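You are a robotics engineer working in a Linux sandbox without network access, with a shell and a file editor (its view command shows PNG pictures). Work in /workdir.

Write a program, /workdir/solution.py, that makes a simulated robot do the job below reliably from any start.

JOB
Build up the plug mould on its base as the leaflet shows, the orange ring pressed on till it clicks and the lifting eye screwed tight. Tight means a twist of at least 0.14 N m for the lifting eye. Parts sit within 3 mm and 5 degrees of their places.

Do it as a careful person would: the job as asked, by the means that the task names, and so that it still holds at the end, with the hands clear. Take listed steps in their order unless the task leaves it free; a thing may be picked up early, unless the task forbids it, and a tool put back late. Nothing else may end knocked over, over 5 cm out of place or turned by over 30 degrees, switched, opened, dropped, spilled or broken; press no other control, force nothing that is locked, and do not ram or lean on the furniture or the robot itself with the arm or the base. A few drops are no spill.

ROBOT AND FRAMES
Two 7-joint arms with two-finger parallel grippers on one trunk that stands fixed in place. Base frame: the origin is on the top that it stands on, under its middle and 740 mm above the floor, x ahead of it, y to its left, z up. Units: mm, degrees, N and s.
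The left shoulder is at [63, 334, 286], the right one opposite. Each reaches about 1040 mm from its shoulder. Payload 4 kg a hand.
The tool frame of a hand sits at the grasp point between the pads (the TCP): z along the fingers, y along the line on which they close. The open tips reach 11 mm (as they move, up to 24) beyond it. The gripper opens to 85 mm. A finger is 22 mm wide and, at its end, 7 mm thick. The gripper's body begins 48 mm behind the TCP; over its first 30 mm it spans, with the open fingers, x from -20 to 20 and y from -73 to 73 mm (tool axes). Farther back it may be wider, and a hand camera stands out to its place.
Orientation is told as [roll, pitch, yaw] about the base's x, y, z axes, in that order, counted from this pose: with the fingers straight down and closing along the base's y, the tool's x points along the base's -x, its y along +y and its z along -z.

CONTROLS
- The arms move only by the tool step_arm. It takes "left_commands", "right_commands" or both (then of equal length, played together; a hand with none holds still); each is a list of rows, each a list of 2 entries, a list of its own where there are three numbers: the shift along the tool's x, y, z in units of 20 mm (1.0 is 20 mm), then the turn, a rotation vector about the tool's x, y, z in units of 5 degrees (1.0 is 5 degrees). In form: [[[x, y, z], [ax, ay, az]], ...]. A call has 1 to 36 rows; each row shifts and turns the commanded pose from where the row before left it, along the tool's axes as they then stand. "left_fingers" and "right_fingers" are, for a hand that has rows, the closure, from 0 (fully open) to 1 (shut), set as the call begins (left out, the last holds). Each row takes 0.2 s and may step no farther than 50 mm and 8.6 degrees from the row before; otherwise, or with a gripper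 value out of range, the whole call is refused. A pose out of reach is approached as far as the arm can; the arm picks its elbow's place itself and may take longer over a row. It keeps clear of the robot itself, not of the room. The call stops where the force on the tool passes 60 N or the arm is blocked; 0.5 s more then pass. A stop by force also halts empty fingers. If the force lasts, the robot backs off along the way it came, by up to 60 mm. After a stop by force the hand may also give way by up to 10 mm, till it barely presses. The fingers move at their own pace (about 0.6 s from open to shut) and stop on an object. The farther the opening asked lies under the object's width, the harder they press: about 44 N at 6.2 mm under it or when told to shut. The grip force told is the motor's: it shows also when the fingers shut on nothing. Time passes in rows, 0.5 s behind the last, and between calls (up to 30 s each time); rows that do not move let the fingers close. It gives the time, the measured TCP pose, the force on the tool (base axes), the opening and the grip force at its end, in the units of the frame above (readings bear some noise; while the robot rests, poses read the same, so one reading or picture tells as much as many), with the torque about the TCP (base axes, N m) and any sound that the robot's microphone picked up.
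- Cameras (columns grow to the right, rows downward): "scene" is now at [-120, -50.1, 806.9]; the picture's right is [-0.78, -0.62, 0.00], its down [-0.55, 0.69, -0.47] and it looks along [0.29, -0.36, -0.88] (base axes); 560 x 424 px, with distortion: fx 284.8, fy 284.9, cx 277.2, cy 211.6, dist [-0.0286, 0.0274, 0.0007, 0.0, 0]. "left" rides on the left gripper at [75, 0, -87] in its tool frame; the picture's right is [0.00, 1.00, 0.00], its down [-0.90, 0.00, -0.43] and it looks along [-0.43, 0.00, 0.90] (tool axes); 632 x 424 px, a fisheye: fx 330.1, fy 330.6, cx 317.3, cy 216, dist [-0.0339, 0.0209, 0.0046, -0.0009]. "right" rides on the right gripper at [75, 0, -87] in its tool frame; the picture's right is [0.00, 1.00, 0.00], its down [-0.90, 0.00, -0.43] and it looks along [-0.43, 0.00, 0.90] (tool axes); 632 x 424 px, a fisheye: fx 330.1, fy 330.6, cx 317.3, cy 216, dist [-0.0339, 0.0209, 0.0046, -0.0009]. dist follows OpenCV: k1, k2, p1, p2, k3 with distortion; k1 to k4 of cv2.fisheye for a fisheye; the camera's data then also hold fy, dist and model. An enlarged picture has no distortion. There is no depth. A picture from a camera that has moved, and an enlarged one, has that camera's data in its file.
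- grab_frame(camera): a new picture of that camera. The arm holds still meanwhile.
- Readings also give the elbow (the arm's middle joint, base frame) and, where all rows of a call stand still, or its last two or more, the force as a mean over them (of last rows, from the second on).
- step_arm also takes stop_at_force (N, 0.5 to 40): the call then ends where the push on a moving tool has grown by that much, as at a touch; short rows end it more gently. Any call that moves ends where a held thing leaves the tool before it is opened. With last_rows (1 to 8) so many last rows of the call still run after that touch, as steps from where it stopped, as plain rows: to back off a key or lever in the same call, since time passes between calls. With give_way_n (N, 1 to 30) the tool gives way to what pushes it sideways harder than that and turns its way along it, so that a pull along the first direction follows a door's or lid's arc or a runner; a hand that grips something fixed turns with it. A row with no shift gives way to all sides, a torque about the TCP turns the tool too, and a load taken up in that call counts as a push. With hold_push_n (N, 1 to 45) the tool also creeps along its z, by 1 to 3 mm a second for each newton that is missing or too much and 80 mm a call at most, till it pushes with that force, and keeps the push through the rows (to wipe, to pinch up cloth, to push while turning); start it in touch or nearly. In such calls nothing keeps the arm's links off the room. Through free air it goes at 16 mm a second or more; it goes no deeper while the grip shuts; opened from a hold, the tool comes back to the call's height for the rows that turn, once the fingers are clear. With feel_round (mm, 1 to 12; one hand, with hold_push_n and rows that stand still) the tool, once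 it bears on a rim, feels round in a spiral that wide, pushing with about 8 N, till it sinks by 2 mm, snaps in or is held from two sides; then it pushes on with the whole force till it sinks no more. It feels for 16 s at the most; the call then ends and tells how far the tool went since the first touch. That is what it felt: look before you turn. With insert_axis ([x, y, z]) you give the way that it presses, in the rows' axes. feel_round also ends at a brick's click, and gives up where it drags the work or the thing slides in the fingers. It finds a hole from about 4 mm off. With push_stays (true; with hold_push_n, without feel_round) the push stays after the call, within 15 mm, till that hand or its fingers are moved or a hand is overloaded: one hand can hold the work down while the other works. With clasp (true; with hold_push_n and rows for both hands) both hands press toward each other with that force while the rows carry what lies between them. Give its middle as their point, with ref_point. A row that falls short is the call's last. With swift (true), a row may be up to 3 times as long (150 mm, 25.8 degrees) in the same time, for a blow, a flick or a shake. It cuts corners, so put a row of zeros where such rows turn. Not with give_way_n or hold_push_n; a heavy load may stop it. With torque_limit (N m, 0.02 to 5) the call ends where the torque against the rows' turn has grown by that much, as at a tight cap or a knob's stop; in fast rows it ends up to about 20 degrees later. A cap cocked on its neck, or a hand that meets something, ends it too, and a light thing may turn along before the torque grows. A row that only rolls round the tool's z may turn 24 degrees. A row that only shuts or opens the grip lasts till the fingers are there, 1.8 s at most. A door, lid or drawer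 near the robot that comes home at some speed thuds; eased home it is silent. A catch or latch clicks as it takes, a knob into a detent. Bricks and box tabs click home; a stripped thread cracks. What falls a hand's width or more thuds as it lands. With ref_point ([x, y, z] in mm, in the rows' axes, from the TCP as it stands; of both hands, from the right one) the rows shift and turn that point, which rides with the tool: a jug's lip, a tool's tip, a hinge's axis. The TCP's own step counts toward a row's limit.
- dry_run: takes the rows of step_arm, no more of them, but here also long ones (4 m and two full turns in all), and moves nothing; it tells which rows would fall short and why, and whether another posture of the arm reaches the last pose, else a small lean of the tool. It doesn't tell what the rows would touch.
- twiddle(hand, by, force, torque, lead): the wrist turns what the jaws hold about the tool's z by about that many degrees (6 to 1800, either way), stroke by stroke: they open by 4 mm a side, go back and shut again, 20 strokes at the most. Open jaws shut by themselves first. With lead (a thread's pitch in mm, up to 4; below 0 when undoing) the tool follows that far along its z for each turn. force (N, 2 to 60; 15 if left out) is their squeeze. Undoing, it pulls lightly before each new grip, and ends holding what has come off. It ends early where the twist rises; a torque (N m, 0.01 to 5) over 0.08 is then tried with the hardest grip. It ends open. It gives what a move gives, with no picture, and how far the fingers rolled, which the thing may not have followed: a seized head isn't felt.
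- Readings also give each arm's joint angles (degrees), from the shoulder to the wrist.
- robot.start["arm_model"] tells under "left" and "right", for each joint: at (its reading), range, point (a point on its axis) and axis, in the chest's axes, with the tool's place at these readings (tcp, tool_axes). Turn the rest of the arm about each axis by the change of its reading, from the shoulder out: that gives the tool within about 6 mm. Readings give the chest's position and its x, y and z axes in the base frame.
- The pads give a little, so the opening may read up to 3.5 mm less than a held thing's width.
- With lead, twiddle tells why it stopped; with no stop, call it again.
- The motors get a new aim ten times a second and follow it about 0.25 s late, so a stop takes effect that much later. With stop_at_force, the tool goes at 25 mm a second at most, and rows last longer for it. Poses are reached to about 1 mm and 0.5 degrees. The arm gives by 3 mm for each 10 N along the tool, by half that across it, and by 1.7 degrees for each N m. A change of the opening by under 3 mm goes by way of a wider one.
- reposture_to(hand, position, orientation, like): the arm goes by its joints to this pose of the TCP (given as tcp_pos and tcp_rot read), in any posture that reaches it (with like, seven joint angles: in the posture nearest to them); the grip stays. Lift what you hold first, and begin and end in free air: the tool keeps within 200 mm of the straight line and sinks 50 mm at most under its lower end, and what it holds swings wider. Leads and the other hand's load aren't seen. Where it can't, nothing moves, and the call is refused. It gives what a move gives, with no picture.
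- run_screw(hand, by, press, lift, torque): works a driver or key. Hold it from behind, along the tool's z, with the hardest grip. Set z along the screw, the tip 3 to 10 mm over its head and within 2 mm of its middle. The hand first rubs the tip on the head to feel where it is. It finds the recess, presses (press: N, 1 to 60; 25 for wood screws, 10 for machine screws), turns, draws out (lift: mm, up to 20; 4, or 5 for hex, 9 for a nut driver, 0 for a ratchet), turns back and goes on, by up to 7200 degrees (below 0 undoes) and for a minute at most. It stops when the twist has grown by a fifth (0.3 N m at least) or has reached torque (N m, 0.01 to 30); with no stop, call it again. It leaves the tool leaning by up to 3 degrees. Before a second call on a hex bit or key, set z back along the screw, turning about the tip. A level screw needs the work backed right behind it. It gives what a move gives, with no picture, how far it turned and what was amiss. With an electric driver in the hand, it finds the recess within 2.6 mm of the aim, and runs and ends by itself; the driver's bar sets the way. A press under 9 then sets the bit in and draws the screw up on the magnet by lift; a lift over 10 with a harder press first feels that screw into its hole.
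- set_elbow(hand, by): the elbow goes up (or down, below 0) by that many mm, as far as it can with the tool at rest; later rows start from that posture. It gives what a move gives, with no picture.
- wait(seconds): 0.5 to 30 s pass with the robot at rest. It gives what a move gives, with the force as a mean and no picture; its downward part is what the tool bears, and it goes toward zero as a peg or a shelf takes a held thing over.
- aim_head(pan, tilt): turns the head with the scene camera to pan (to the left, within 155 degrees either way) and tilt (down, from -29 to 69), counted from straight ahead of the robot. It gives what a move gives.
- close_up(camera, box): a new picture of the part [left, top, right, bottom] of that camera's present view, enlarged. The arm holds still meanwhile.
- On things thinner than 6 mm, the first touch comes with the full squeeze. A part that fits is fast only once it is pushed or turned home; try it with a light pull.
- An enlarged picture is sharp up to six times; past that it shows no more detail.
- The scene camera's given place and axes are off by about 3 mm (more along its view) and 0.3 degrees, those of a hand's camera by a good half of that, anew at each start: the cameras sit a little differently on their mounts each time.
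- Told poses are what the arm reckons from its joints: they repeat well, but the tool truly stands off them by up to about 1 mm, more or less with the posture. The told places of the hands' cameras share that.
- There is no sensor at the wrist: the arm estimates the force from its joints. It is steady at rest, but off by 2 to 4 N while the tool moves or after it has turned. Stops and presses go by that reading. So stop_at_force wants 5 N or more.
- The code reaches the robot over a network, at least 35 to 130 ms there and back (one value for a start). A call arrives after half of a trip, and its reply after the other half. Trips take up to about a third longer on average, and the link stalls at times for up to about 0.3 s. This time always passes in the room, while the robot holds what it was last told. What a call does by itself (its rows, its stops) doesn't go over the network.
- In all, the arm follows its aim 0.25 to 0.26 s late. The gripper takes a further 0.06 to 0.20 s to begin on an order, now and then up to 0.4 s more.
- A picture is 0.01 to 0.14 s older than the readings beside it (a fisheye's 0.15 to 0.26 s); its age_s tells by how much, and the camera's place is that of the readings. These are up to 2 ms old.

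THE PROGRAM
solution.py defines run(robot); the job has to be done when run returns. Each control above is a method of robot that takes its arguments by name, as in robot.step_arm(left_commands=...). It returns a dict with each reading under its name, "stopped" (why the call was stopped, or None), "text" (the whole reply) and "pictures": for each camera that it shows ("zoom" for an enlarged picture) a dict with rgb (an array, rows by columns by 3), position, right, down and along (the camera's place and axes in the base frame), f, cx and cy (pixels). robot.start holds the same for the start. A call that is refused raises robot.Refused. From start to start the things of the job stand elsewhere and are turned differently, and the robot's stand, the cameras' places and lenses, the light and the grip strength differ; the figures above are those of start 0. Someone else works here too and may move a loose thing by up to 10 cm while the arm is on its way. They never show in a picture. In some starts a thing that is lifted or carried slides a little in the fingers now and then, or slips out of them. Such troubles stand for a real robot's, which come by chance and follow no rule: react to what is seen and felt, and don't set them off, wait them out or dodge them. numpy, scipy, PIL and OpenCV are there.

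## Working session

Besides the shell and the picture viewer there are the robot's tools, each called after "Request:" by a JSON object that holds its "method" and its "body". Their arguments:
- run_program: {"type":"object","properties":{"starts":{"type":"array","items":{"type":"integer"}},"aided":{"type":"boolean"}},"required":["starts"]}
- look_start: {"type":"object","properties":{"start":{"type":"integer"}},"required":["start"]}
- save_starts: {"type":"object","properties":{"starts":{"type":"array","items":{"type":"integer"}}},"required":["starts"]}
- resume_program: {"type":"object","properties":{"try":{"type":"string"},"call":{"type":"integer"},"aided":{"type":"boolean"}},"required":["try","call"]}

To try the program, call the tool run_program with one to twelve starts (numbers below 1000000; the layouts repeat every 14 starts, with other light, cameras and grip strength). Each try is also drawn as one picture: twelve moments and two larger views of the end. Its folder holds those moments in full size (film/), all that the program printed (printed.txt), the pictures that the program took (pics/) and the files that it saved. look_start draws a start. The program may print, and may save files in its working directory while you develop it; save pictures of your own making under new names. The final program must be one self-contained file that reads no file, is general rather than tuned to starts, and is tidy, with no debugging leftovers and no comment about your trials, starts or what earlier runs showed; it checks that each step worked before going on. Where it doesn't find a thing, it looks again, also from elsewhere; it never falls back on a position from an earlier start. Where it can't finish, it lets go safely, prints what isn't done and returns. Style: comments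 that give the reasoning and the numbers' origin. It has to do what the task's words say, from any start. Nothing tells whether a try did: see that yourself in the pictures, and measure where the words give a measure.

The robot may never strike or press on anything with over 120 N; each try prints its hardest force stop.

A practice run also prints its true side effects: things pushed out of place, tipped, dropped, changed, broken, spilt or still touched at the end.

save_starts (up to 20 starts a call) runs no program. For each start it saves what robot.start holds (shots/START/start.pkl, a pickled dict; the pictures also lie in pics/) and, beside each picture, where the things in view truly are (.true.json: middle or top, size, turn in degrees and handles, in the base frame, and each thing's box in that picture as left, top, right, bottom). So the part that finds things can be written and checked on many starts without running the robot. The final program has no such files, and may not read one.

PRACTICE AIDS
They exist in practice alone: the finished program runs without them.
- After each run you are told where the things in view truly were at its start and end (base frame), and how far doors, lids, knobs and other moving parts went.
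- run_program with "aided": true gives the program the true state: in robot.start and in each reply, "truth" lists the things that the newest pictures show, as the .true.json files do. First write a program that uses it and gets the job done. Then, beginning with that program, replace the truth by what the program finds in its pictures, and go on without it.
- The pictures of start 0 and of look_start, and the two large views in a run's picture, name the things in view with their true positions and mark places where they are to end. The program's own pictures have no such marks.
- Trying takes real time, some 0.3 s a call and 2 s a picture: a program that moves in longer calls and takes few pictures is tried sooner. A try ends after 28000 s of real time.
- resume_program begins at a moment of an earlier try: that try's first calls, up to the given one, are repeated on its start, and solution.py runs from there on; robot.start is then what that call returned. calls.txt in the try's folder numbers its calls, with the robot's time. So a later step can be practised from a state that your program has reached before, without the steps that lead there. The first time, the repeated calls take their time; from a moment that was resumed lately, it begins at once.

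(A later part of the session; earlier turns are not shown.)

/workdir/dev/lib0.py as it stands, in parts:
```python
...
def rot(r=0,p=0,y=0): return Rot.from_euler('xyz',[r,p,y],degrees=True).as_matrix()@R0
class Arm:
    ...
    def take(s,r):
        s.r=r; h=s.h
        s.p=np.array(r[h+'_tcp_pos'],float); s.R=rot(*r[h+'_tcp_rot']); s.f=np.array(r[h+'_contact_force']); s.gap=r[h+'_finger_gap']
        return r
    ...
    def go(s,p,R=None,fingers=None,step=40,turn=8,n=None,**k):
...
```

```bash
cd /workdir; cat > dev/cam0.py <<'E'
import numpy as np, cv2, json
def load(png):
    d=json.load(open(png[:-4]+'.json')); d={k:(np.array(v) if isinstance(v,list) else v) for k,v in d.items()}
    d['rgb']=cv2.imread(png)[:,:,::-1].copy(); return d
def proj(p,X):
    Q=(np.asarray(X,float)-p['position'])@np.stack([p['right'],p['down'],p['along']],1)
    z=np.maximum(Q[...,2],1e-3); x=Q[...,0]/z; y=Q[...,1]/z
    m=p.get('model')
    if m=='fisheye':
        r=np.maximum(np.hypot(x,y),1e-9); t=np.arctan(r); k=p['dist']; t2=t*t
        s=t*(1+t2*(k[0]+t2*(k[1]+t2*(k[2]+t2*k[3]))))/r; x=x*s; y=y*s
    elif m=='radial':
        k=p['dist']; r2=x*x+y*y; s=1+r2*(k[0]+r2*(k[1]+r2*k[4]))
        x,y=x*s+2*k[2]*x*y+k[3]*(r2+2*x*x),y*s+k[2]*(r2+2*y*y)+2*k[3]*x*y
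    return np.stack([p['f']*x+p['cx'],p.get('fy',p['f'])*y+p['cy']],-1)
def ortho(p,x0,x1,y0,y1,z=0,res=1.):
    xs=np.arange(x0,x1,res); ys=np.arange(y0,y1,res)
    X=np.stack(np.broadcast_arrays(xs[:,None],ys[None,:],z),-1)
    uv=proj(p,X).astype(np.float32)
    return cv2.remap(p['rgb'],uv[...,0],uv[...,1],cv2.INTER_CUBIC)
E
python3 - <<'E'
import sys; sys.path.insert(0,'dev')
from cam0 import *
import pickle
rows=[]
for s in (0,2,3,5,6,10,13):
    log=pickle.load(open(f'runs/007_start{s}/log.pkl','rb'))
    o=ortho(log[0][0],-50,550,-850,150,10,1.6) if s!=6 else ortho(log[0][0],200,800,-850,150,10,1.6)
    o2=ortho(log[1][0],-50,550,-850,150,10,1.6) if s!=6 else ortho(log[1][0],200,800,-850,150,10,1.6)
    o[:,300:]=o2[:,300:]
    cv2.putText(o,str(s),(5,20),0,0.7,(255,0,0),2)
    rows.append(o)
rows+= [rows[0]*0]*2
cv2.imwrite('pics/m1.png',np.vstack([np.hstack(rows[i:i+3]) for i in (0,3,6)])[:,:,::-1])
E
```

```text
(no output)
```

View /workdir/pics/m1.png

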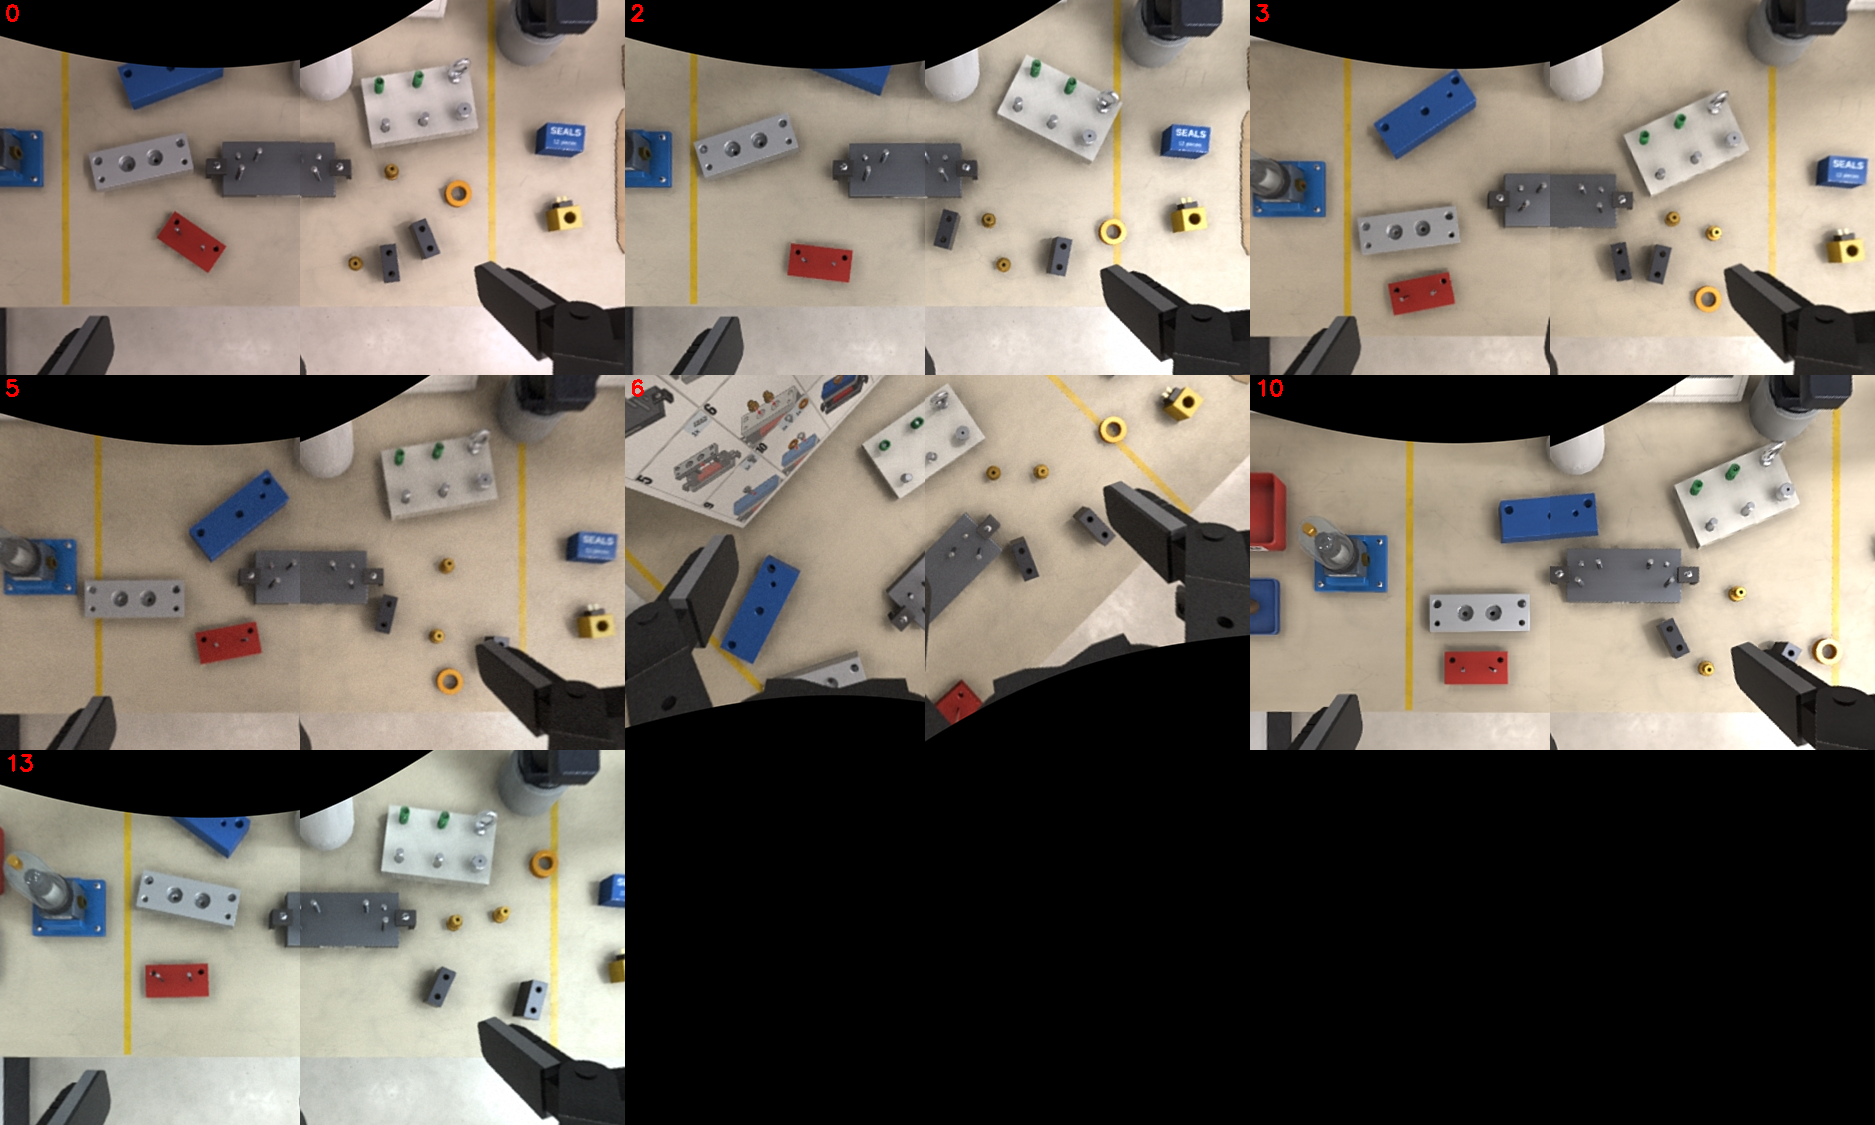

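```bash
cd /workdir
cat dev/lib0.py dev/cam0.py > solution.py; cat >> solution.py <<'E'
CP=np.array([75,0,-87.]); CA=np.array([-0.43,0,0.90]); CA/=np.linalg.norm(CA)
def run(robot):
    a=Arm(robot); log=[]
    T={}
    for t in robot.start['truth']['things'] if isinstance(robot.start['truth'],dict) else robot.start['truth']: T.setdefault(t['name'],t)
    print({k:(v['centre'],v.get('yaw')) for k,v in T.items()})
    def view(name,X,d,yaw,pitch,halves):
        R=rot(0,pitch,yaw); X=np.array(X,float)
        ray=np.array([-0.3,0,0.95]); ray/=np.linalg.norm(ray)
        p=X-R@(CP+ray*d)
        a.go(p,R); a.take(robot.step_arm(right_commands=[[[0,0,0],[0,0,0]]]))
        cam=dict(position=a.p+a.R@CP,right=a.R@[0,1,0],along=a.R@CA,down=a.R@np.cross(CA,[0,1,0]),f=330,cx=317,cy=216,model='fisheye',dist=[-0.03,0.02,0,0])
        for Y,h in halves:
            Y=X if Y is None else np.array(Y,float)
            u,v=proj(cam,Y); w=330*h/np.linalg.norm(Y-cam['position'])
            z=robot.close_up(camera='right',box=[int(max(0,u-w)),int(max(0,v-w)),int(min(632,u+w)),int(min(424,v+w))])['pictures']['zoom']
            log.append((name,z,{k:v for k,v in a.r.items() if k not in('pictures','text','truth')}))
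    B=[530,-390,25]
    for yaw,pitch,d in ((45,17,230),(45,-15,230),(135,17,230),(135,-15,230),(225,17,230),(225,-15,230),(300,0,230),(135,17,330)):
        view('base',B,d,yaw,pitch,[(None,120)])
    for name,h,d in (('cavity plate',90,190),('core plate',90,190),('ejector plate',65,210)):
        for yaw,pitch in ((45,17),(45,-12),(135,-12)):
            view(name,T[name]['centre'],d,yaw,pitch,[(None,h)])
    for name,h,d in (('spacer block',40,170),('core insert',25,170),('locating ring',30,170),('guide pillar',28,180),('return spring',28,190),('sprue bush',28,190),('lifting eye',32,190)):
        for yaw,pitch in ((60,17),(200,-30)):
            view(name,T[name]['centre'],d,yaw,pitch,[(None,h)])
    view('holder',[332,-356,28],250,60,17,[(None,110)])
    pickle.dump(log,open('log.pkl','wb'))
E
```

```text
(no output)
```

Request:
{"method": "run_program", "body": {"starts": [9], "aided": true}}

```text
start 9: the program ran to its end; ended at 137 s after 96 calls; force stops 0; side effects: none; picture: runs/008_start9/film.png
truly, at the start (base frame, mm): ejector plate middle [726.0, -422.0, 32.0], turned 143.0 degrees; core plate middle [657.0, -507.0, 9.0], turned 128.0 degrees; cavity plate middle [563.0, -575.0, 11.0], turned 128.0 degrees; return spring middle [368.0, -412.0, 29.0], turned 149.0 degrees; spacer block middle [475.0, -120.0, 17.0], turned 140.0 degrees; core insert middle [422.0, -178.0, 11.0], turned 126.0 degrees; guide pillar middle [399.0, -360.0, 21.0], turned 149.0 degrees; return spring middle [317.0, -381.0, 29.0], turned 149.0 degrees; spacer block middle [547.0, -137.0, 17.0], turned 173.0 degrees; core insert middle [349.0, -168.0, 11.0], turned 100.0 degrees; guide pillar middle [347.0, -330.0, 21.0], turned 149.0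 degrees; sprue bush middle [296.0, -299.0, 21.0], turned 149.0 degrees; locating ring middle [397.0, -20.0, 6.0], turned -27.0 degrees; lifting eye middle [265.0, -351.0, 33.0], turned 149.0 degrees; leaflet middle [254.0, -609.0, 133.0], turned 137.0 degrees; pin holder middle [332.0, -356.0, 14.0], turned 149.0 degrees
truly, at the end (base frame, mm): ejector plate middle [726.0, -422.0, 32.0], turned 143.0 degrees; core plate middle [657.0, -507.0, 9.0], turned 128.0 degrees; cavity plate middle [563.0, -575.0, 11.0], turned 128.0 degrees; return spring middle [368.0, -412.0, 29.0], turned 149.0 degrees; spacer block middle [475.0, -120.0, 17.0], turned 140.0 degrees; core insert middle [422.0, -178.0, 11.0], turned 126.0 degrees; guide pillar middle [399.0, -360.0, 21.0], turned 149.0 degrees; return spring middle [317.0, -381.0, 29.0], turned 149.0 degrees; spacer block middle [547.0, -137.0, 17.0], turned 173.0 degrees; core insert middle [349.0, -168.0, 11.0], turned 100.0 degrees; guide pillar middle [347.0, -330.0, 21.0], turned 149.0 degrees; sprue bush middle [296.0, -299.0, 21.0], turned 149.0 degrees; locating ring middle [397.0, -20.0, 6.0], turned -27.0 degrees; lifting eye middle [265.0, -351.0, 33.0], turned 149.0 degrees; pin holder middle [332.0, -356.0, 14.0], turned 149.0 degrees; leaflet middle [254.0, -609.0, 133.0], turned 137.0 degrees
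> [ 729.7 -429.5  143.9] [-0.3, -11.4, 121.8] f [ 0.3  0.8 -0.5] gap 85.0 None [-12.2, 76.2, 11.9, 2.2, -20.7, 109.3, -48.0] t 62.5
go [497.4 -81.3  81.9] -> [ 524.  -120.2   90.4] [1.5, 13.8, 67.2] f [-1.1  1.  -0.1] gap 85.0 None [2.7, 61.2, -57.0, 75.4, 51.0, 84.0, -175.2] t 70.9
go [ 490.9 -114.2   94. ] -> [ 490.7 -114.5   93.9] [0.0, -30.1, -160.1] f [ 0.6  0.8 -1.1] gap 85.0 None [2.4, 75.4, -70.9, 57.9, 49.3, 106.5, -37.8] t 76.2
go [ 444.4 -139.3   75.9] -> [ 458.5 -131.3   80.9] [13.6, 5.1, 102.6] f [-1.   1.  -0.1] gap 85.0 None [-5.2, 63.4, -66.6, 87.2, 51.4, 82.2, -147.1] t 81.2
go [ 437.9 -172.2   88. ] -> [ 437.8 -172.6   88. ] [-0.2, -30.0, -159.7] f [0.  0.7 1.5] gap 85.0 None [-9.4, 76.1, -78.7, 78.2, 52.1, 102.9, -47.0] t 85.4
go [419.4  18.7  70.9] -> [429.2 -82.1  79.7] [16.7, -7.8, 131.7] f [ 0.3 -0.9 -0.1] gap 85.0 None [-2.6, 73.2, -79.1, 83.6, 55.9, 90.7, -124.1] t 89.6
go [412.9 -14.2  83. ] -> [412.1 -14.4  83.8] [0.0, -29.8, -159.7] f [ 0.3 -1.6  0. ] gap 85.0 None [10.7, 82.4, -85.8, 63.6, 56.6, 106.8, -57.4] t 93.0
go [ 421.3 -321.3   95.9] -> [ 416.5 -128.1   87.9] [15.7, -14.0, 145.1] f [-0.3  1.6  0. ] gap 85.0 None [-8.5, 68.7, -74.9, 88.5, 49.7, 87.5, -104.9] t 96.0
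go [ 421.8 -351.7  104.7] -> [ 422.1 -352.6  104.9] [-0.2, -29.9, -160.1] f [-0.7  2.3 -0.8] gap 85.0 None [-33.3, 76.5, -85.8, 90.6, 58.1, 109.6, -38.9] t 99.0
go [ 390.3 -373.4  113.9] -> [ 390.6 -373.2  113.4] [0.0, 17.1, 60.3] f [ 0.   1.  -1.8] gap 85.0 None [-28.1, 36.5, -48.2, 115.3, 44.2, 61.9, -166.1] t 104.3
go [ 397.8 -401.2  119.5] -> [ 397.5 -401.4  120. ] [0.0, -30.2, -160.2] f [-0.3  0.3  0. ] gap 85.0 None [-39.6, 65.1, -74.8, 95.2, 51.3, 100.6, -28.2] t 109.5
go [ 318.3 -260.4  105.9] -> [ 317.8 -261.   106. ] [-0.2, 16.8, 60.2] f [-0.3  0.4 -1. ] gap 85.0 None [0.2, 28.6, -34.1, 123.6, 30.1, 52.1, -175.6] t 114.7
go [ 325.8 -288.2  111.5] -> [ 325.9 -288.2  111.2] [0.0, -30.0, -159.9] f [ 0.1 -0.3 -0.2] gap 85.0 None [-27.1, 57.4, -69.0, 108.2, 40.2, 84.5, -41.7] t 119.8
go [ 287.3 -312.4  117.9] -> [ 287.3 -313.1  118.3] [0.3, 16.9, 60.1] f [-1.1  1.1 -0.9] gap 85.0 None [-7.3, 21.7, -32.7, 130.7, 28.2, 49.0, -167.0] t 125.3
go [ 294.8 -340.2  123.5] -> [ 294.4 -339.3  122.9] [-0.1, -29.8, -160.1] f [-2.2  0.7  0.3] gap 85.0 None [-35.6, 50.7, -67.3, 115.3, 38.4, 80.9, -34.8] t 130.5
go [ 354.  -317.9  172.9] -> [ 354.2 -317.2  173.2] [-0.1, 17.1, 60.0] f [-1.3  0.5 -1.9] gap 85.0 None [-11.9, 21.2, -34.6, 115.8, 25.2, 63.1, -157.0] t 135.7
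```

```bash
cd /workdir; python3 - <<'E'
import pickle,cv2,numpy as np
log=pickle.load(open('runs/008_start9/log.pkl','rb'))
def sheet(idx,fn,n=4,s=470):
    ims=[]
    for i in idx:
        im=cv2.resize(log[i][1]['rgb'],(s,s),interpolation=cv2.INTER_AREA); cv2.putText(im,str(i),(5,20),0,0.7,(255,0,0),2); ims.append(im)
    while len(ims)%n: ims.append(ims[0]*0)
    cv2.imwrite(fn,np.vstack([np.hstack(ims[i:i+n]) for i in range(0,len(ims),n)])[:,:,::-1])
sheet([0,1,3,6,8,9,10,11,12,13,14,15],'pics/m1.png',4,450)
sheet(range(17,32),'pics/m2.png',5,380)
E
```

```text
(no output)
```

View /workdir/pics/m1.png

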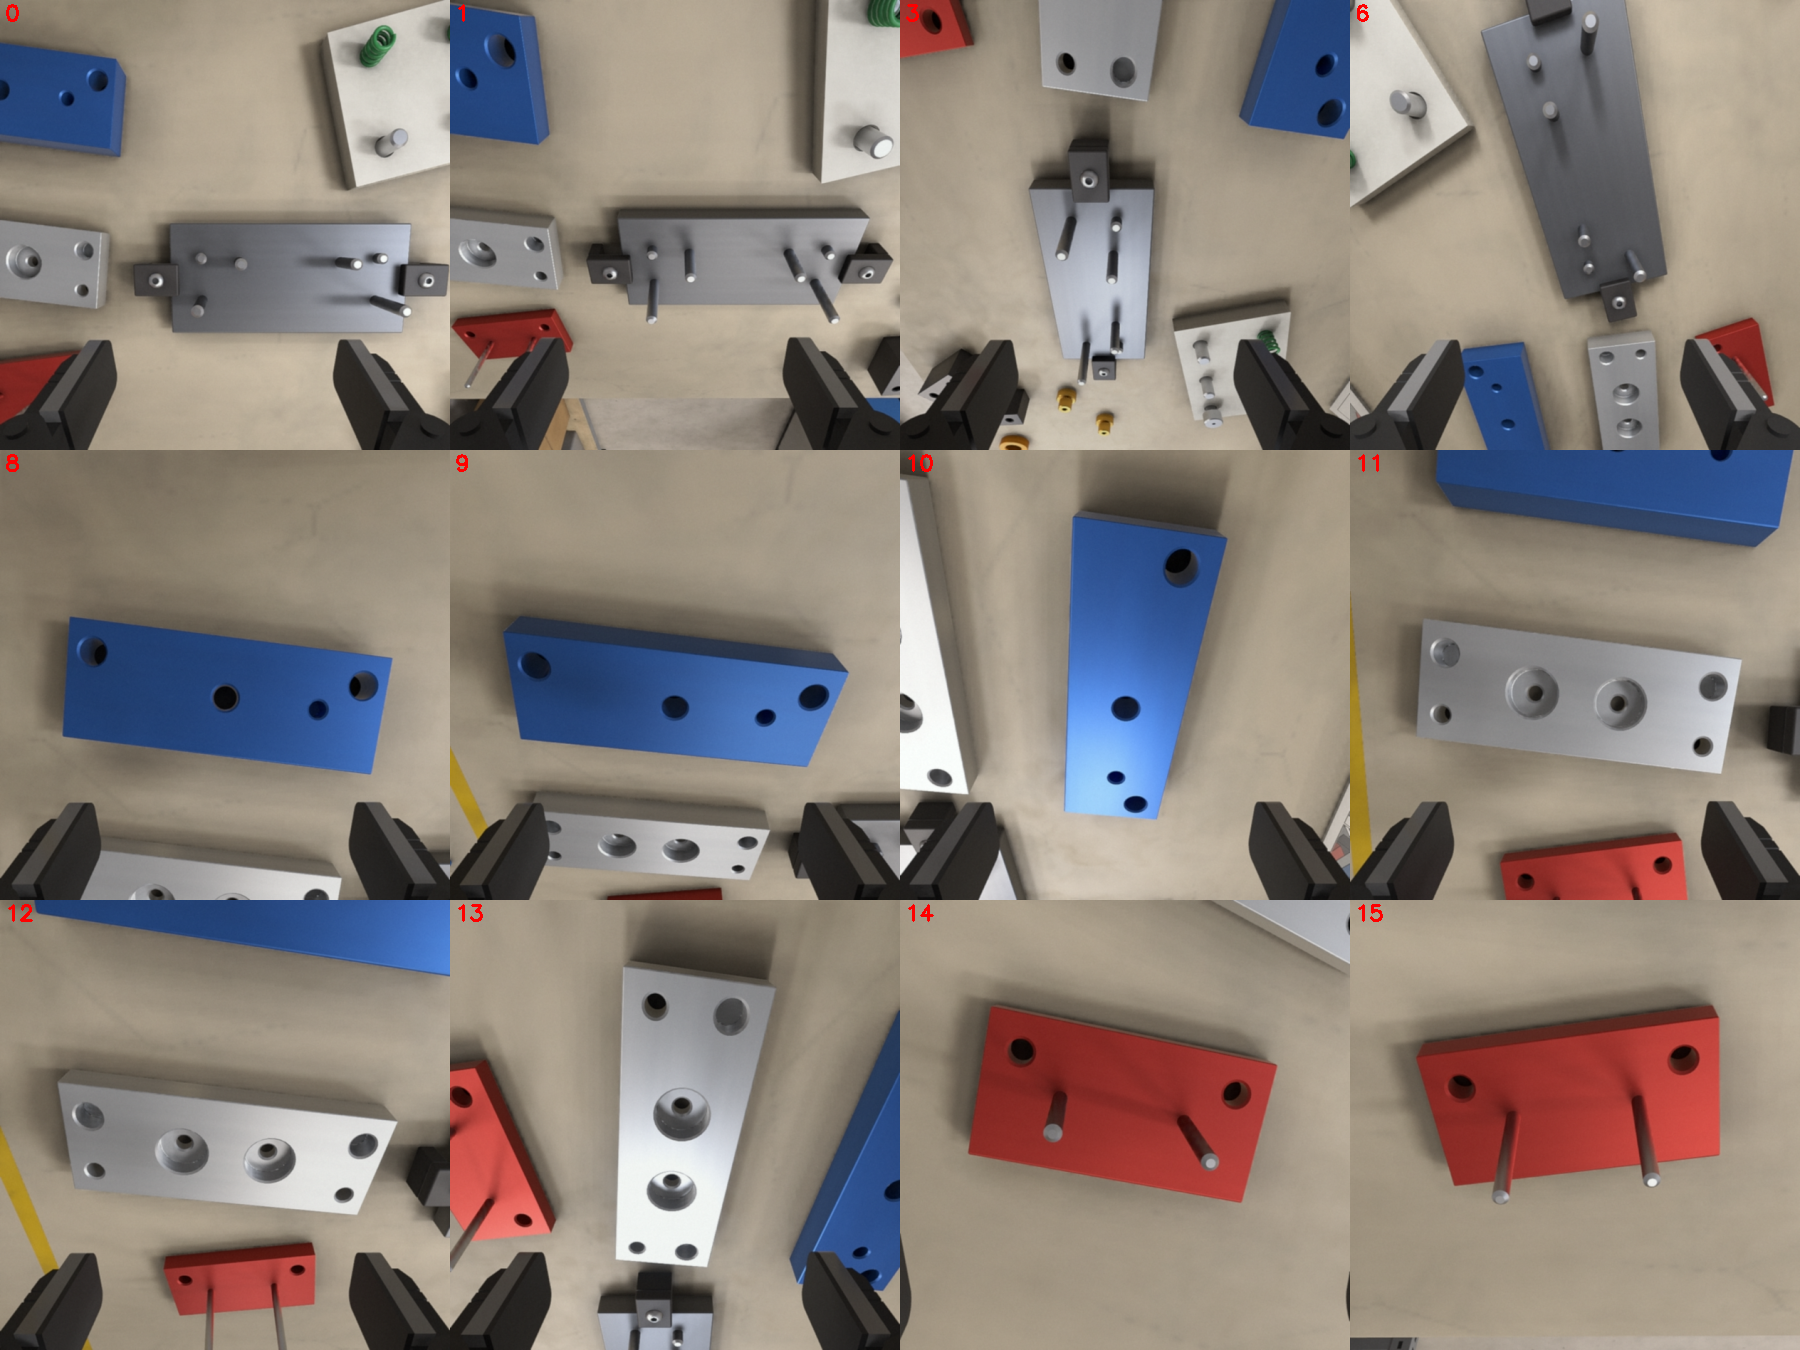

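View /workdir/pics/m2.png

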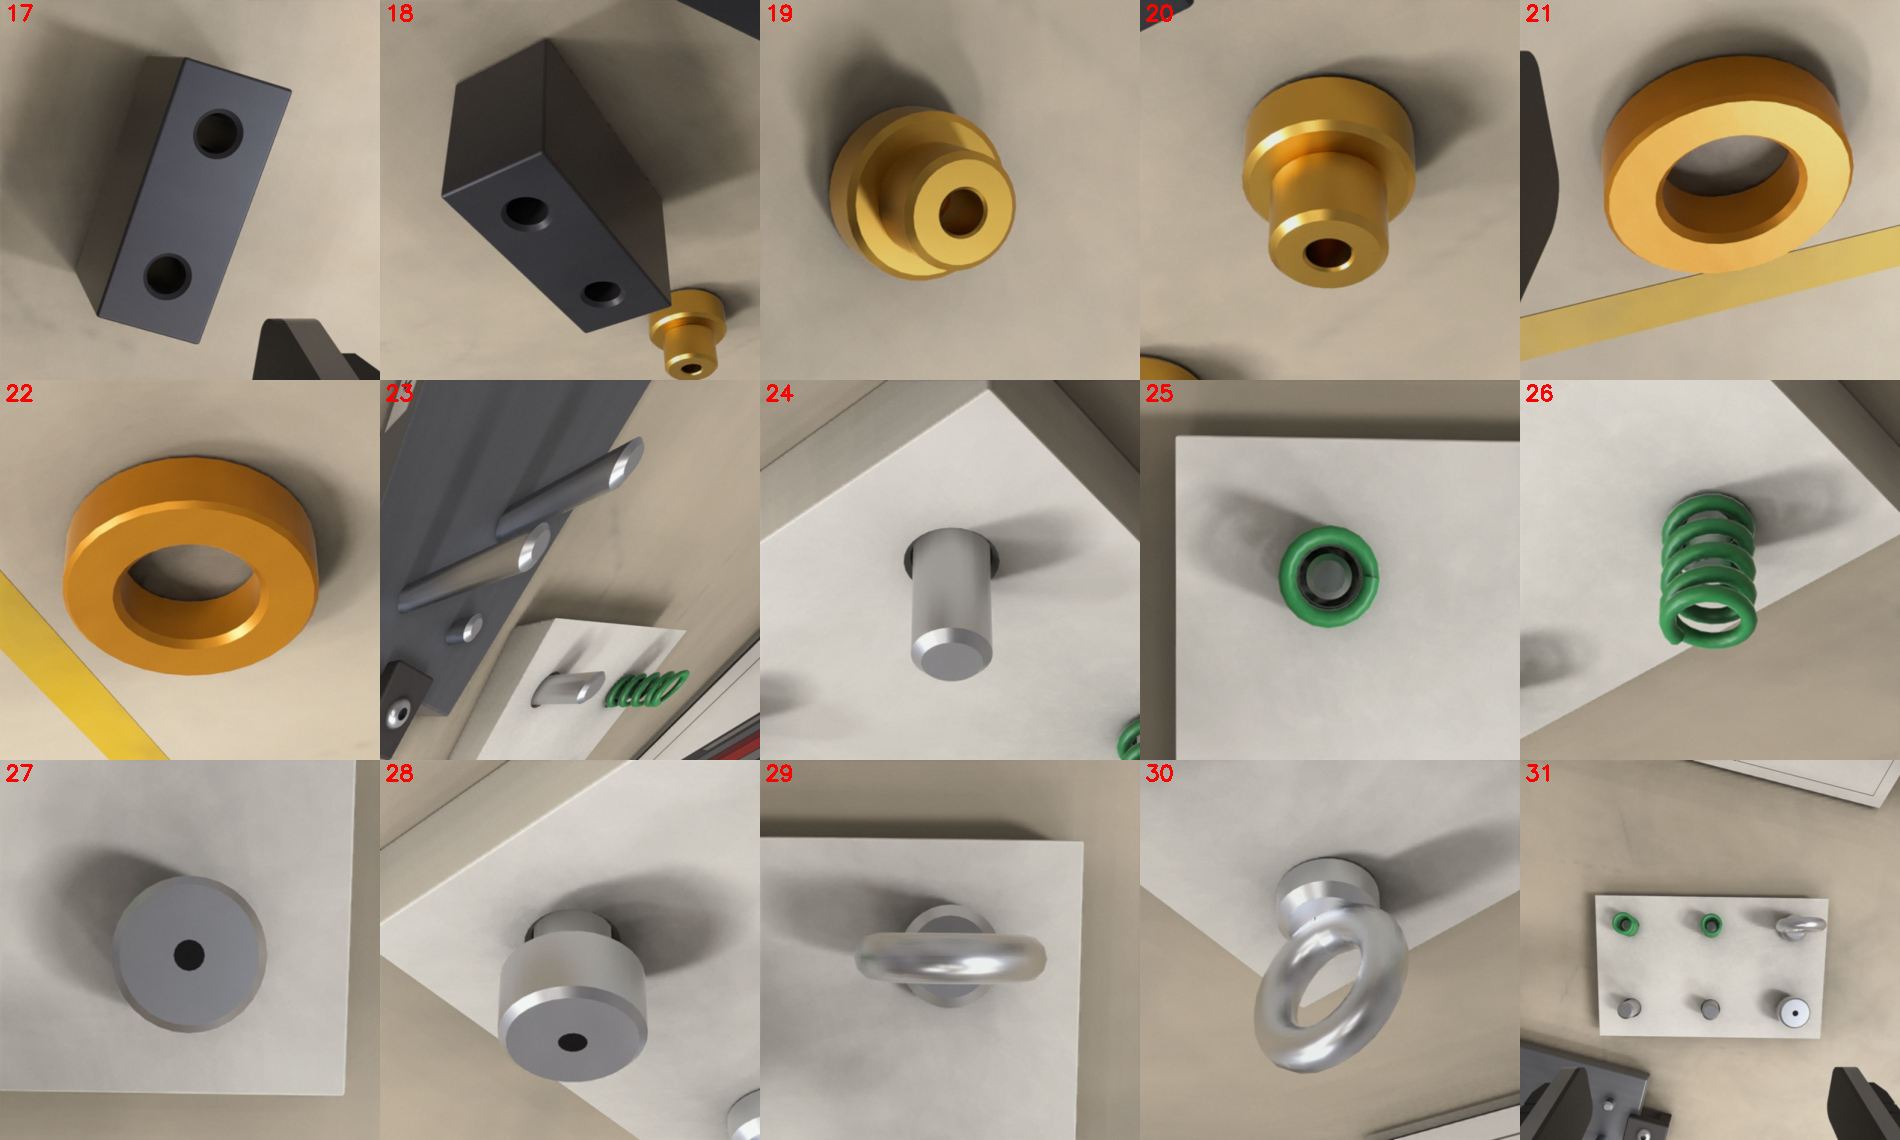

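```bash
mkdir -p /workdir/src; cd /workdir
cat > src/10_head.py <<'E'
"""Builds up the plug mould on its base, in the order of the leaflet.

Every part is found by fitting its edges to pictures of the hand cameras. For each
part an arm and a lean of the gripper are planned that reach both the part and its
place. The part is measured again in the fingers, lowered onto its place by feel,
and then looked at. Units are mm, degrees and N; poses are 4 x 4 matrices.
"""
import itertools

import cv2
import numpy as np
from scipy.spatial.transform import Rotation


# ---------------------------------------------------------------- poses

def pose(xyz=(0, 0, 0), rot=None):
    T = np.eye(4)
    T[:3, 3] = xyz
    if rot is not None:
        T[:3, :3] = rot
    return T


def turn(vector):
    """Rotation matrix of a rotation vector in degrees."""
    return cv2.Rodrigues(np.radians(np.asarray(vector, float)))[0]


def turn_of(R):
    return Rotation.from_matrix(R[:3, :3]).as_rotvec(degrees=True)


def flat(x, y, z=0.0, yaw=0.0):
    """An upright pose."""
    return pose((x, y, z), turn((0, 0, yaw)))


def shifted(T, by):
    out = T.copy()
    out[:3, 3] += by
    return out


def raised(T, by):
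    return shifted(T, (0, 0, by))


def inverse(T):
    return pose(-T[:3, :3].T @ T[:3, 3], T[:3, :3].T)


def apply(T, points):
    return np.asarray(points, float) @ T[:3, :3].T + T[:3, 3]


def yaw_of(T):
    return np.degrees(np.arctan2(T[1, 0], T[0, 0]))


def tilt_of(T):
    return np.degrees(np.arccos(np.clip(T[2, 2], -1, 1)))


def wrap(angle, period=360):
    return (angle + period / 2) % period - period / 2


def norm(v):
    return np.linalg.norm(v, axis=-1)


def unit(v):
    v = np.asarray(v, float)
    return v / np.maximum(norm(v), 1e-9)[..., None]


def apart(A, B):
    """Distance and angle between two poses."""
    return norm(A[:3, 3] - B[:3, 3]), norm(turn_of(A[:3, :3].T @ B[:3, :3]))


def between(A, B, share):
    step = turn_of(A[:3, :3].T @ B[:3, :3])
    return pose(A[:3, 3] + share * (B[:3, 3] - A[:3, 3]), A[:3, :3] @ turn(share * step))


E
cat > src/20_shape.py <<'E'
# ---------------------------------------------------------------- shapes

class Shape:
    """The edges that a thing shows, and the solids that can hide edges."""

    def __init__(self, spacing=2.0):
        self.spacing = spacing
        self.points, self.tangents = np.zeros((0, 3)), np.zeros((0, 3))
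        self.weights = np.zeros(0)
        self.mouths = np.zeros((0, 4))  # x, y, z, radius of the hole an edge lies in
        self.walls = []                 # x, y, z, radius, weight: outlines of round sides
        self.boxes, self.rods = [], []

    def _add(self, points, tangents, weight, mouth=(0, 0, 0, 0)):
        count = len(points)
        self.points = np.vstack([self.points, points])
        self.tangents = np.vstack([self.tangents, np.broadcast_to(tangents, (count, 3))])
        self.weights = np.append(self.weights, np.full(count, weight))
        self.mouths = np.vstack([self.mouths, np.tile(mouth, (count, 1))])

    def _along(self, length, least=2):
        count = max(least, int(length / self.spacing + 0.37))
        return (np.arange(count) + 0.5) / count

    def line(self, a, b, weight=1.0):
        a, b = np.array(a, float), np.array(b, float)
        self._add(a + np.outer(self._along(norm(b - a) / 1.5), b - a), unit(b - a), weight)

    def circle(self, x, y, z, radius, weight=1.0, mouth=(0, 0, 0, 0)):
        angle = 2 * np.pi * self._along(2 * np.pi * radius, 16)
        cos, sin, zero = np.cos(angle), np.sin(angle), 0 * angle
        self._add(np.stack([x + radius * cos, y + radius * sin, z + zero], 1),
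                  np.stack([-sin, cos, zero], 1), weight, mouth)

    def block(self, length, width, bottom, top, x=0.0, y=0.0, weight=1.0):
        """The lower edges count less: they merge with the shadow under the block."""
        corners = [(x + i * length / 2, y + j * width / 2)
                   for i, j in ((-1, -1), (1, -1), (1, 1), (-1, 1))]
        for a, b in zip(corners, corners[1:] + corners[:1]):
            self.line((*a, top), (*b, top), weight)
            self.line((*a, bottom), (*b, bottom), 0.3 * weight)
            self.line((*a, bottom), (*a, top), 0.6 * weight)
        self.boxes.append((np.array([*corners[0], bottom]), np.array([*corners[2], top])))
        return self

    def hole(self, x, y, top, radius, chamfer, floor=None, up=1):
        """A chamfered hole in a face that looks up (or down, with up = -1)."""
        mouth = (x, y, top, radius + chamfer + 0.05)
        self.circle(x, y, top, radius + chamfer)
        if chamfer:
            self.circle(x, y, top - up * chamfer, radius, 1.0, mouth)
        if floor is not None:
            self.circle(x, y, floor, radius, 0.5, mouth)
        return self

    def rod(self, x, y, bottom, top, radius, chamfer, foot_chamfer=0.0):
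        self.circle(x, y, top, radius - chamfer)
        self.circle(x, y, bottom + foot_chamfer, radius, 0.4)
        self.rods.append((x, y, bottom + foot_chamfer, top - chamfer, radius))
        if chamfer:
            self.circle(x, y, top - chamfer, radius)
            self.rods.append((x, y, top - chamfer, top, radius - chamfer))
        if foot_chamfer:
            self.circle(x, y, bottom, radius - foot_chamfer, 0.4)
            self.rods.append((x, y, bottom, bottom + foot_chamfer, radius - foot_chamfer))
        low, high = bottom + foot_chamfer, top - chamfer
        self.walls += [(x, y, low + s * (high - low), radius, 1.0) for s in self._along(high - low)]
        return self

    def outline(self, eye):
        """Edge points, their directions and weights, as seen from eye."""
        if not self.walls:
            return self.points, self.tangents, self.weights
        walls = np.array(self.walls)
        to_eye = eye[:2] - walls[:, :2]
        facing = np.arctan2(to_eye[:, 1], to_eye[:, 0])
        spread = np.arccos(np.clip(walls[:, 3] / np.maximum(norm(to_eye), 1e-6), 0, 1))
        sides = [np.stack([walls[:, 0] + walls[:, 3] * np.cos(angle),
                           walls[:, 1] + walls[:, 3] * np.sin(angle), walls[:, 2]], 1)
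                 for angle in (facing + spread, facing - spread)]
        # Seen nearly end on, a side shrinks to nothing, and so does its weight.
        weight = walls[:, 4] * np.clip(2.5 * np.sin(spread) * norm(to_eye)
                                       / norm(eye - walls[:, :3]), 0, 1)
        return (np.vstack([self.points, *sides]),
                np.vstack([self.tangents, np.tile((0.0, 0.0, 1.0), (2 * len(walls), 1))]),
                np.concatenate([self.weights, weight, weight]))

    def shows(self, points, eye):
        """Which points of the outline the thing does not hide itself."""
        starts, seen = points.copy(), np.ones(len(points), bool)
        inside = np.flatnonzero(self.mouths[:, 3] > 0)
        if len(inside):
            mouth, ray = self.mouths[inside], eye - points[inside]
            share = (mouth[:, 2] - points[inside, 2]) / np.where(ray[:, 2] == 0, 1e-9, ray[:, 2])
            starts[inside] += share[:, None] * ray
            seen[inside] = (share > 0) & (norm(starts[inside, :2] - mouth[:, :2]) < mouth[:, 3])
        return seen & ~self.hides(starts, eye)

    def hides(self, points, eye, margin=-0.06):
        """Which of the lines from the points to eye pass through the solids."""
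        ray = eye - points
        ray = np.where(np.abs(ray) < 1e-9, 1e-9, ray)
        hidden = np.zeros(len(points), bool)
        for low, high in self.boxes:
            a, b = (low - margin - points) / ray, (high + margin - points) / ray
            hidden |= (np.maximum(np.minimum(a, b).max(1), 0)
                       < np.minimum(np.maximum(a, b).min(1), 1))
        square = (ray[:, :2] ** 2).sum(1)
        for x, y, bottom, top, radius in self.rods:
            off = points[:, :2] - (x, y)
            mid = -(off * ray[:, :2]).sum(1) / square
            half = mid ** 2 - ((off ** 2).sum(1) - (radius + margin) ** 2) / square
            half = np.sqrt(np.maximum(half, 0))
            a = (bottom - margin - points[:, 2]) / ray[:, 2]
            b = (top + margin - points[:, 2]) / ray[:, 2]
            hidden |= (np.maximum(np.maximum(np.minimum(a, b), mid - half), 0)
                       < np.minimum(np.minimum(np.maximum(a, b), mid + half), 1))
        return hidden


E
cat > src/30_view.py <<'E'
# ---------------------------------------------------------------- pictures

class View:
    """A picture with its camera. mount corrects the told camera pose; it is shared
    between the views of one camera, so a new calibration reaches all of them."""

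    def __init__(self, picture, mount=None, hiders=()):
        self.rgb = np.ascontiguousarray(picture["rgb"]).astype(np.float32)
        axes = np.stack([picture[k] for k in ("right", "down", "along")], 1).astype(float)
        left, _, right = np.linalg.svd(axes)
        self.told = pose(picture["position"], left @ right)
        self.mount = np.zeros(6) if mount is None else mount
        self.focal = np.array([picture["f"], picture.get("fy", picture["f"])], float)
        self.centre = np.array([picture["cx"], picture["cy"]], float)
        self.model, self.dist = picture.get("model"), picture.get("dist")
        self.size = np.array(self.rgb.shape[1::-1])
        self.hiders = list(hiders)
        self._slopes = {}

    def camera(self, mount=None):
        mount = self.mount if mount is None else mount
        return self.told @ pose(mount[:3], turn(mount[3:]))

    def pixels(self, local):
        """Pixel places of points given in the camera's own frame."""
        xy = local[..., :2] / np.maximum(local[..., 2:], 1e-3)
        k = self.dist
        if self.model == "fisheye":
            radius = np.maximum(norm(xy), 1e-9)[..., None]
            angle = np.arctan(radius)
            s = angle ** 2
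            xy = xy * angle * (1 + s * (k[0] + s * (k[1] + s * (k[2] + s * k[3])))) / radius
        elif self.model == "radial":
            s = np.minimum((xy ** 2).sum(-1, keepdims=True), 4.0)
            xy = xy * (1 + s * (k[0] + s * (k[1] + s * k[4])))
        return xy * self.focal + self.centre

    def project(self, points):
        return self.pixels(apply(inverse(self.camera()), points))

    def contains(self, uv, border=3):
        return ((uv > border) & (uv < self.size - 1 - border)).all(-1)

    def scale(self, point):
        """Pixels per mm at a point."""
        local = apply(inverse(self.camera()), point)
        return self.focal[0] / max(norm(local) if self.model == "fisheye" else local[2], 1.0)

    def hidden(self, points, hiders=(), margin=0.4):
        eye = self.camera()[:3, 3]
        hidden = np.zeros(len(points), bool)
        for shape, T in [*self.hiders, *hiders]:
            back = inverse(T)
            hidden |= shape.hides(apply(back, points), apply(back, eye), margin)
        return hidden

    def edges(self, shape, T, hiders=()):
        """The visible edge points of a shape at T: their numbers in its outline, their
        places in its own frame, their pixels, their normals and their weights."""
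        to_camera = inverse(self.camera()) @ T
        eye = inverse(to_camera)[:3, 3]
        points, tangents, weights = shape.outline(eye)
        uv = self.pixels(apply(to_camera, points))
        along = self.pixels(apply(to_camera, points + 0.01 * tangents)) - uv
        length = norm(along) / (0.01 * self.scale(T[:3, 3]))
        keep = np.flatnonzero(shape.shows(points, eye) & self.contains(uv) & (weights > 0.05)
                              & ~self.hidden(apply(T, points), hiders, -0.06) & (length > 0.15))
        normals = unit(along[keep])[:, ::-1] * (1, -1)
        return keep, points[keep], uv[keep], normals, weights[keep] * np.minimum(2 * length[keep], 1)

    def slopes(self, blur):
        """Per pixel, how clear an edge is (0 to 1), times the cosine and sine of twice its
        direction. Contrast counts relative to brightness, so the light matters little."""
        blur = max(0.8, round(blur * 2) / 2)
        if blur not in self._slopes:
            image = np.log(cv2.GaussianBlur(self.rgb, (0, 0), blur) + DARK)
            dx, dy = (cv2.Sobel(image, cv2.CV_32F, i, 1 - i) * blur / 8 for i in (1, 0))
            cos, sin = (dx * dx - dy * dy).mean(2), (2 * dx * dy).mean(2)
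            power = np.hypot(cos, sin)
            level = max(FAINT, 3 * np.sqrt(np.percentile(power[::4, ::4], 40)))
            gain = 1 / (np.sqrt(power + 1e-12) * np.sqrt(power + 4 * level ** 2))
            self._slopes[blur] = np.dstack([cos * gain, sin * gain]), level
        return self._slopes[blur]

    def crossings(self, uv, normals, reach, blur=1.0, keep=5):
        """The clearest edges across each normal within reach pixels: offsets and clarity."""
        offsets = np.arange(-np.ceil(reach) - 4, np.ceil(reach) + 4.1, 0.5, dtype=np.float32)
        across = uv[:, None] + offsets[:, None] * normals[:, None]
        along = normals[:, None, ::-1] * (1, -1)
        profile = np.log(sum(sample(self.rgb, across + s * along) for s in (-1.5, 0, 1.5)) / 3 + DARK)
        profile = cv2.GaussianBlur(profile, (int(12 * blur) | 1, 1), 2 * blur)
        slope = np.sqrt((np.gradient(profile, 0.5, axis=1) ** 2).mean(2)) * blur
        before, mid, after = slope[:, 6:-8], slope[:, 7:-7], slope[:, 8:-6]
        peak = np.where((mid > before) & (mid >= after), mid, 0)
        place = offsets[7:-7] + 0.25 * (before - after) / np.minimum(before - 2 * mid + after, -1e-9)
        best = np.argsort(-peak, axis=1)[:, :keep]
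        peak, place = np.take_along_axis(peak, best, 1), np.take_along_axis(place, best, 1)
        level = self.slopes(1.0)[1]
        return np.where(peak > 0, place, 0), peak ** 2 / (peak ** 2 + 2 * level ** 2)


DARK = 25.0    # added before the logarithm, so that grain in the shadows is no edge
FAINT = 0.008  # the slope of log brightness that marks on the bench reach


def sample(image, uv):
    """Values of an image at pixel places of any shape."""
    flat_uv = np.asarray(uv, np.float32).reshape(-1, 2)
    width = 1024  # cv2.remap takes no more than 32767 rows or columns
    padded = np.vstack([flat_uv, np.zeros((-len(flat_uv) % width or width * (not len(flat_uv)), 2),
                                          np.float32)]).reshape(-1, width, 2)
    values = cv2.remap(image, padded, None, cv2.INTER_LINEAR, borderMode=cv2.BORDER_REPLICATE)
    values = values.reshape(-1, *image.shape[2:])[:len(flat_uv)]
    return values.reshape(*np.shape(uv)[:-1], *image.shape[2:])


E
cat > dev/geom.py <<'E'
import pickle,sys
for f in ('10_head','20_shape','30_view'): exec(open(f'/workdir/src/{f}.py').read())
def draw(view,items,fn=None,k=1):
    im=cv2.resize(view.rgb.astype(np.uint8),None,fx=k,fy=k,interpolation=cv2.INTER_CUBIC)
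    for sh,T in items:
        _,P,uv,n,w=view.edges(sh,T)
        for (u,v) in uv: cv2.circle(im,(int(((u+.5)*k-.5)*16),int(((v+.5)*k-.5)*16)),10,(0,255,0),-1,cv2.LINE_AA,4)
    return im
def solve(p,sig,build,views,sched,free=None):
    """p dict; build(p)->(shape,[T per view]) ; views list"""
    keys=[k for k in p if (free is None or k in free or k[0]=='_')]; p=dict(p); p0=dict(p)
    for reach in sched:
        sh,Ts=build(p); C=[]
        for v,T in zip(views,Ts):
            idx,P,uv,n,w=v.edges(sh,T); s=v.scale(T[:3,3]); off,cl=v.crossings(uv,n,2.5*reach*s)
            C.append((idx,uv,n,w,off,cl,s))
        def pred(p):
            sh,Ts=build(p); out=[]
            for v,T,c in zip(views,Ts,C):
                M=inverse(v.camera())@T; P=sh.outline(inverse(M)[:3,3])[0][c[0]]
                out.append(((v.pixels(apply(M,P))-c[1])*c[2]).sum(1)/c[6])
            return np.concatenate(out)
        off=np.vstack([c[4]/c[6] for c in C]); cl=np.vstack([c[5] for c in C]); w=np.concatenate([c[3] for c in C])
        J=np.stack([(pred({**p,k:p[k]+1e-4}))/1e-4 for k in keys],1); d=np.zeros(len(keys))
        pr=np.array([1/sig.get(k.rstrip('0123456789'),3)**2 for k in keys]); dev=np.array([p[k]-p0[k] for k in keys])
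        for it in range(12):
            r=off-(J@d)[:,None]; g=cl*np.exp(-.5*(r/reach)**2); W=g/(g.sum(1,keepdims=True)+.15)*w[:,None]
            H=J.T@(J*W.sum(1)[:,None])/0.3**2+np.diag(pr); d+=np.linalg.solve(H,J.T@(W*r).sum(1)/0.3**2-pr*(dev+d))
        for k,x in zip(keys,d): p[k]+=x
    print('support %.2f rms %.3f'%(W.sum()/w.sum(),np.sqrt((W*r*r).sum()/W.sum())))
    return p
def search(view,sh,T,rng,ang,step=1.5):
    _,P,uv,n,w=view.edges(sh,T); s=view.scale(T[:3,3]); F=view.slopes(step*s*.6)[0]; best=(-9,)
    g=np.arange(-rng,rng+.1,step); D=np.array([(a,b,0) for a in g for b in g]); c=np.stack([n[:,0]**2-n[:,1]**2,2*n[:,0]*n[:,1]],1)*w[:,None]
    for a in np.arange(-ang,ang+.1,1.5):
        T2=T@flat(0,0,0,a); sc=(sample(F,view.project(apply(T2,P)[None]+D[:,None]))*c).sum((1,2))/w.sum(); i=sc.argmax()
        if sc[i]>best[0]: best=(sc[i],shifted(T2,D[i]))
    return best
E
cat > dev/g1.py <<'E'
exec(open('/workdir/dev/geom.py').read())
log=pickle.load(open('/workdir/runs/008_start9/log.pkl','rb'))
V=[View(l[1]) for l in log]
def base(p):
    s=Shape(); s.block(p['L'],p['W'],0,p['H'])
    for k in (-1,1):
        s.rod(k*p['lx'],p['ly'],p['H'],p['lz'],p['lr'],p['lc']); s.rod(k*p['sx'],p['sy'],p['H'],p['sz'],p['sr'],p['sc']); s.rod(k*p['mx'],p['my'],p['H'],p['mz'],p['mr'],p['mc'])
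        s.boxes.append((np.array([k*100-16,-12,0]),np.array([k*100+16,12,p['H']+8])))
    return s
p=dict(L=177.,W=82,H=16,lx=66,ly=-15,lz=60,lr=4,lc=1.2,sx=66,sy=15,sz=26,sr=4,sc=1.2,mx=40,my=14,mz=50,mr=4,mc=1.2)
sc,T=search(V[7],base(p),flat(545,-365,0,135),45,3,2); print(sc,T[:3,3],yaw_of(T))
ims=[draw(V[i],[(base(p),T)]) for i in (0,1,3)]
cv2.imwrite('/workdir/pics/m1.png',np.hstack(ims)[:,:,::-1])
import glob
for s in range(6):
    d=pickle.load(open(f'/workdir/shots/{s}/start.pkl','rb'))
    for h in ('left','right'):
        v=View(d['pictures'][h]); Tt=pose(d[h+'_tcp_pos'],Rotation.from_euler('xyz',d[h+'_tcp_rot'],degrees=True).as_matrix()@np.diag([-1,1,-1]))
        M=inverse(Tt)@v.told; print(s,h,M[:3,3].round(2),M[:3,2].round(4),M[:3,0].round(4),v.focal,v.centre)
E
python3 dev/g1.py
```

```text
0.49889345282844355 [ 512. -338.    0.] 135.0
0 left [ 74.6  -1.2 -86.7] [-0.4286 -0.0015  0.9035] [1.0e-04 1.0e+00 1.8e-03] [330.1 330.6] [317.3 216. ]
0 right [ 75.2    0.35 -87.06] [-4.281e-01  2.000e-04  9.037e-01] [1.5e-03 1.0e+00 5.0e-04] [330.1 330.6] [317.3 216. ]
1 left [ 74.35  -0.83 -87.03] [-4.301e-01  4.000e-04  9.028e-01] [-7.e-04  1.e+00 -8.e-04] [330.1 330.6] [317.3 216. ]
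1 right [ 75.1    0.55 -87.  ] [-4.310e-01  1.000e-04  9.024e-01] [-2.e-04  1.e+00 -3.e-04] [330.1 330.6] [317.3 216. ]
2 left [ 74.9   1.2 -87.1] [-4.316e-01 -7.000e-04  9.021e-01] [-9.e-04  1.e+00  3.e-04] [330.1 330.6] [317.3 216. ]
2 right [ 74.9  -0.5 -86.9] [-4.308e-01 -2.000e-04  9.025e-01] [6.e-04 1.e+00 5.e-04] [330.1 330.6] [317.3 216. ]
3 left [ 73.5  -0.6 -86.7] [-4.295e-01  4.000e-04  9.031e-01] [ 5.e-04  1.e+00 -2.e-04] [330.1 330.6] [317.3 216. ]
3 right [ 75.75   0.28 -86.87] [-4.299e-01  4.000e-04  9.029e-01] [ 2.e-04  1.e+00 -4.e-04] [330.1 330.6] [317.3 216. ]
4 left [ 75.4  -0.6 -86.9] [-4.302e-01  9.000e-04  9.027e-01] [-0.0017  1.     -0.0018] [330.1 330.6] [317.3 216. ]
4 right [ 75.1   -0.15 -87.1 ] [-0.4308  0.0024  0.9024] [-5.0e-04  1.0e+00 -2.9e-03] [330.1 330.6] [317.3 216. ]
5 left [ 76.3    0.12 -86.8 ] [-4.315e-01  7.000e-04  9.021e-01] [1.9e-03 1.0e+00 1.0e-04] [330.1 330.6] [317.3 216. ]
5 right [ 74.45  -0.1  -87.13] [-4.299e-01  2.000e-04  9.029e-01] [1.3e-03 1.0e+00 4.0e-04] [330.1 330.6] [317.3 216. ]
```

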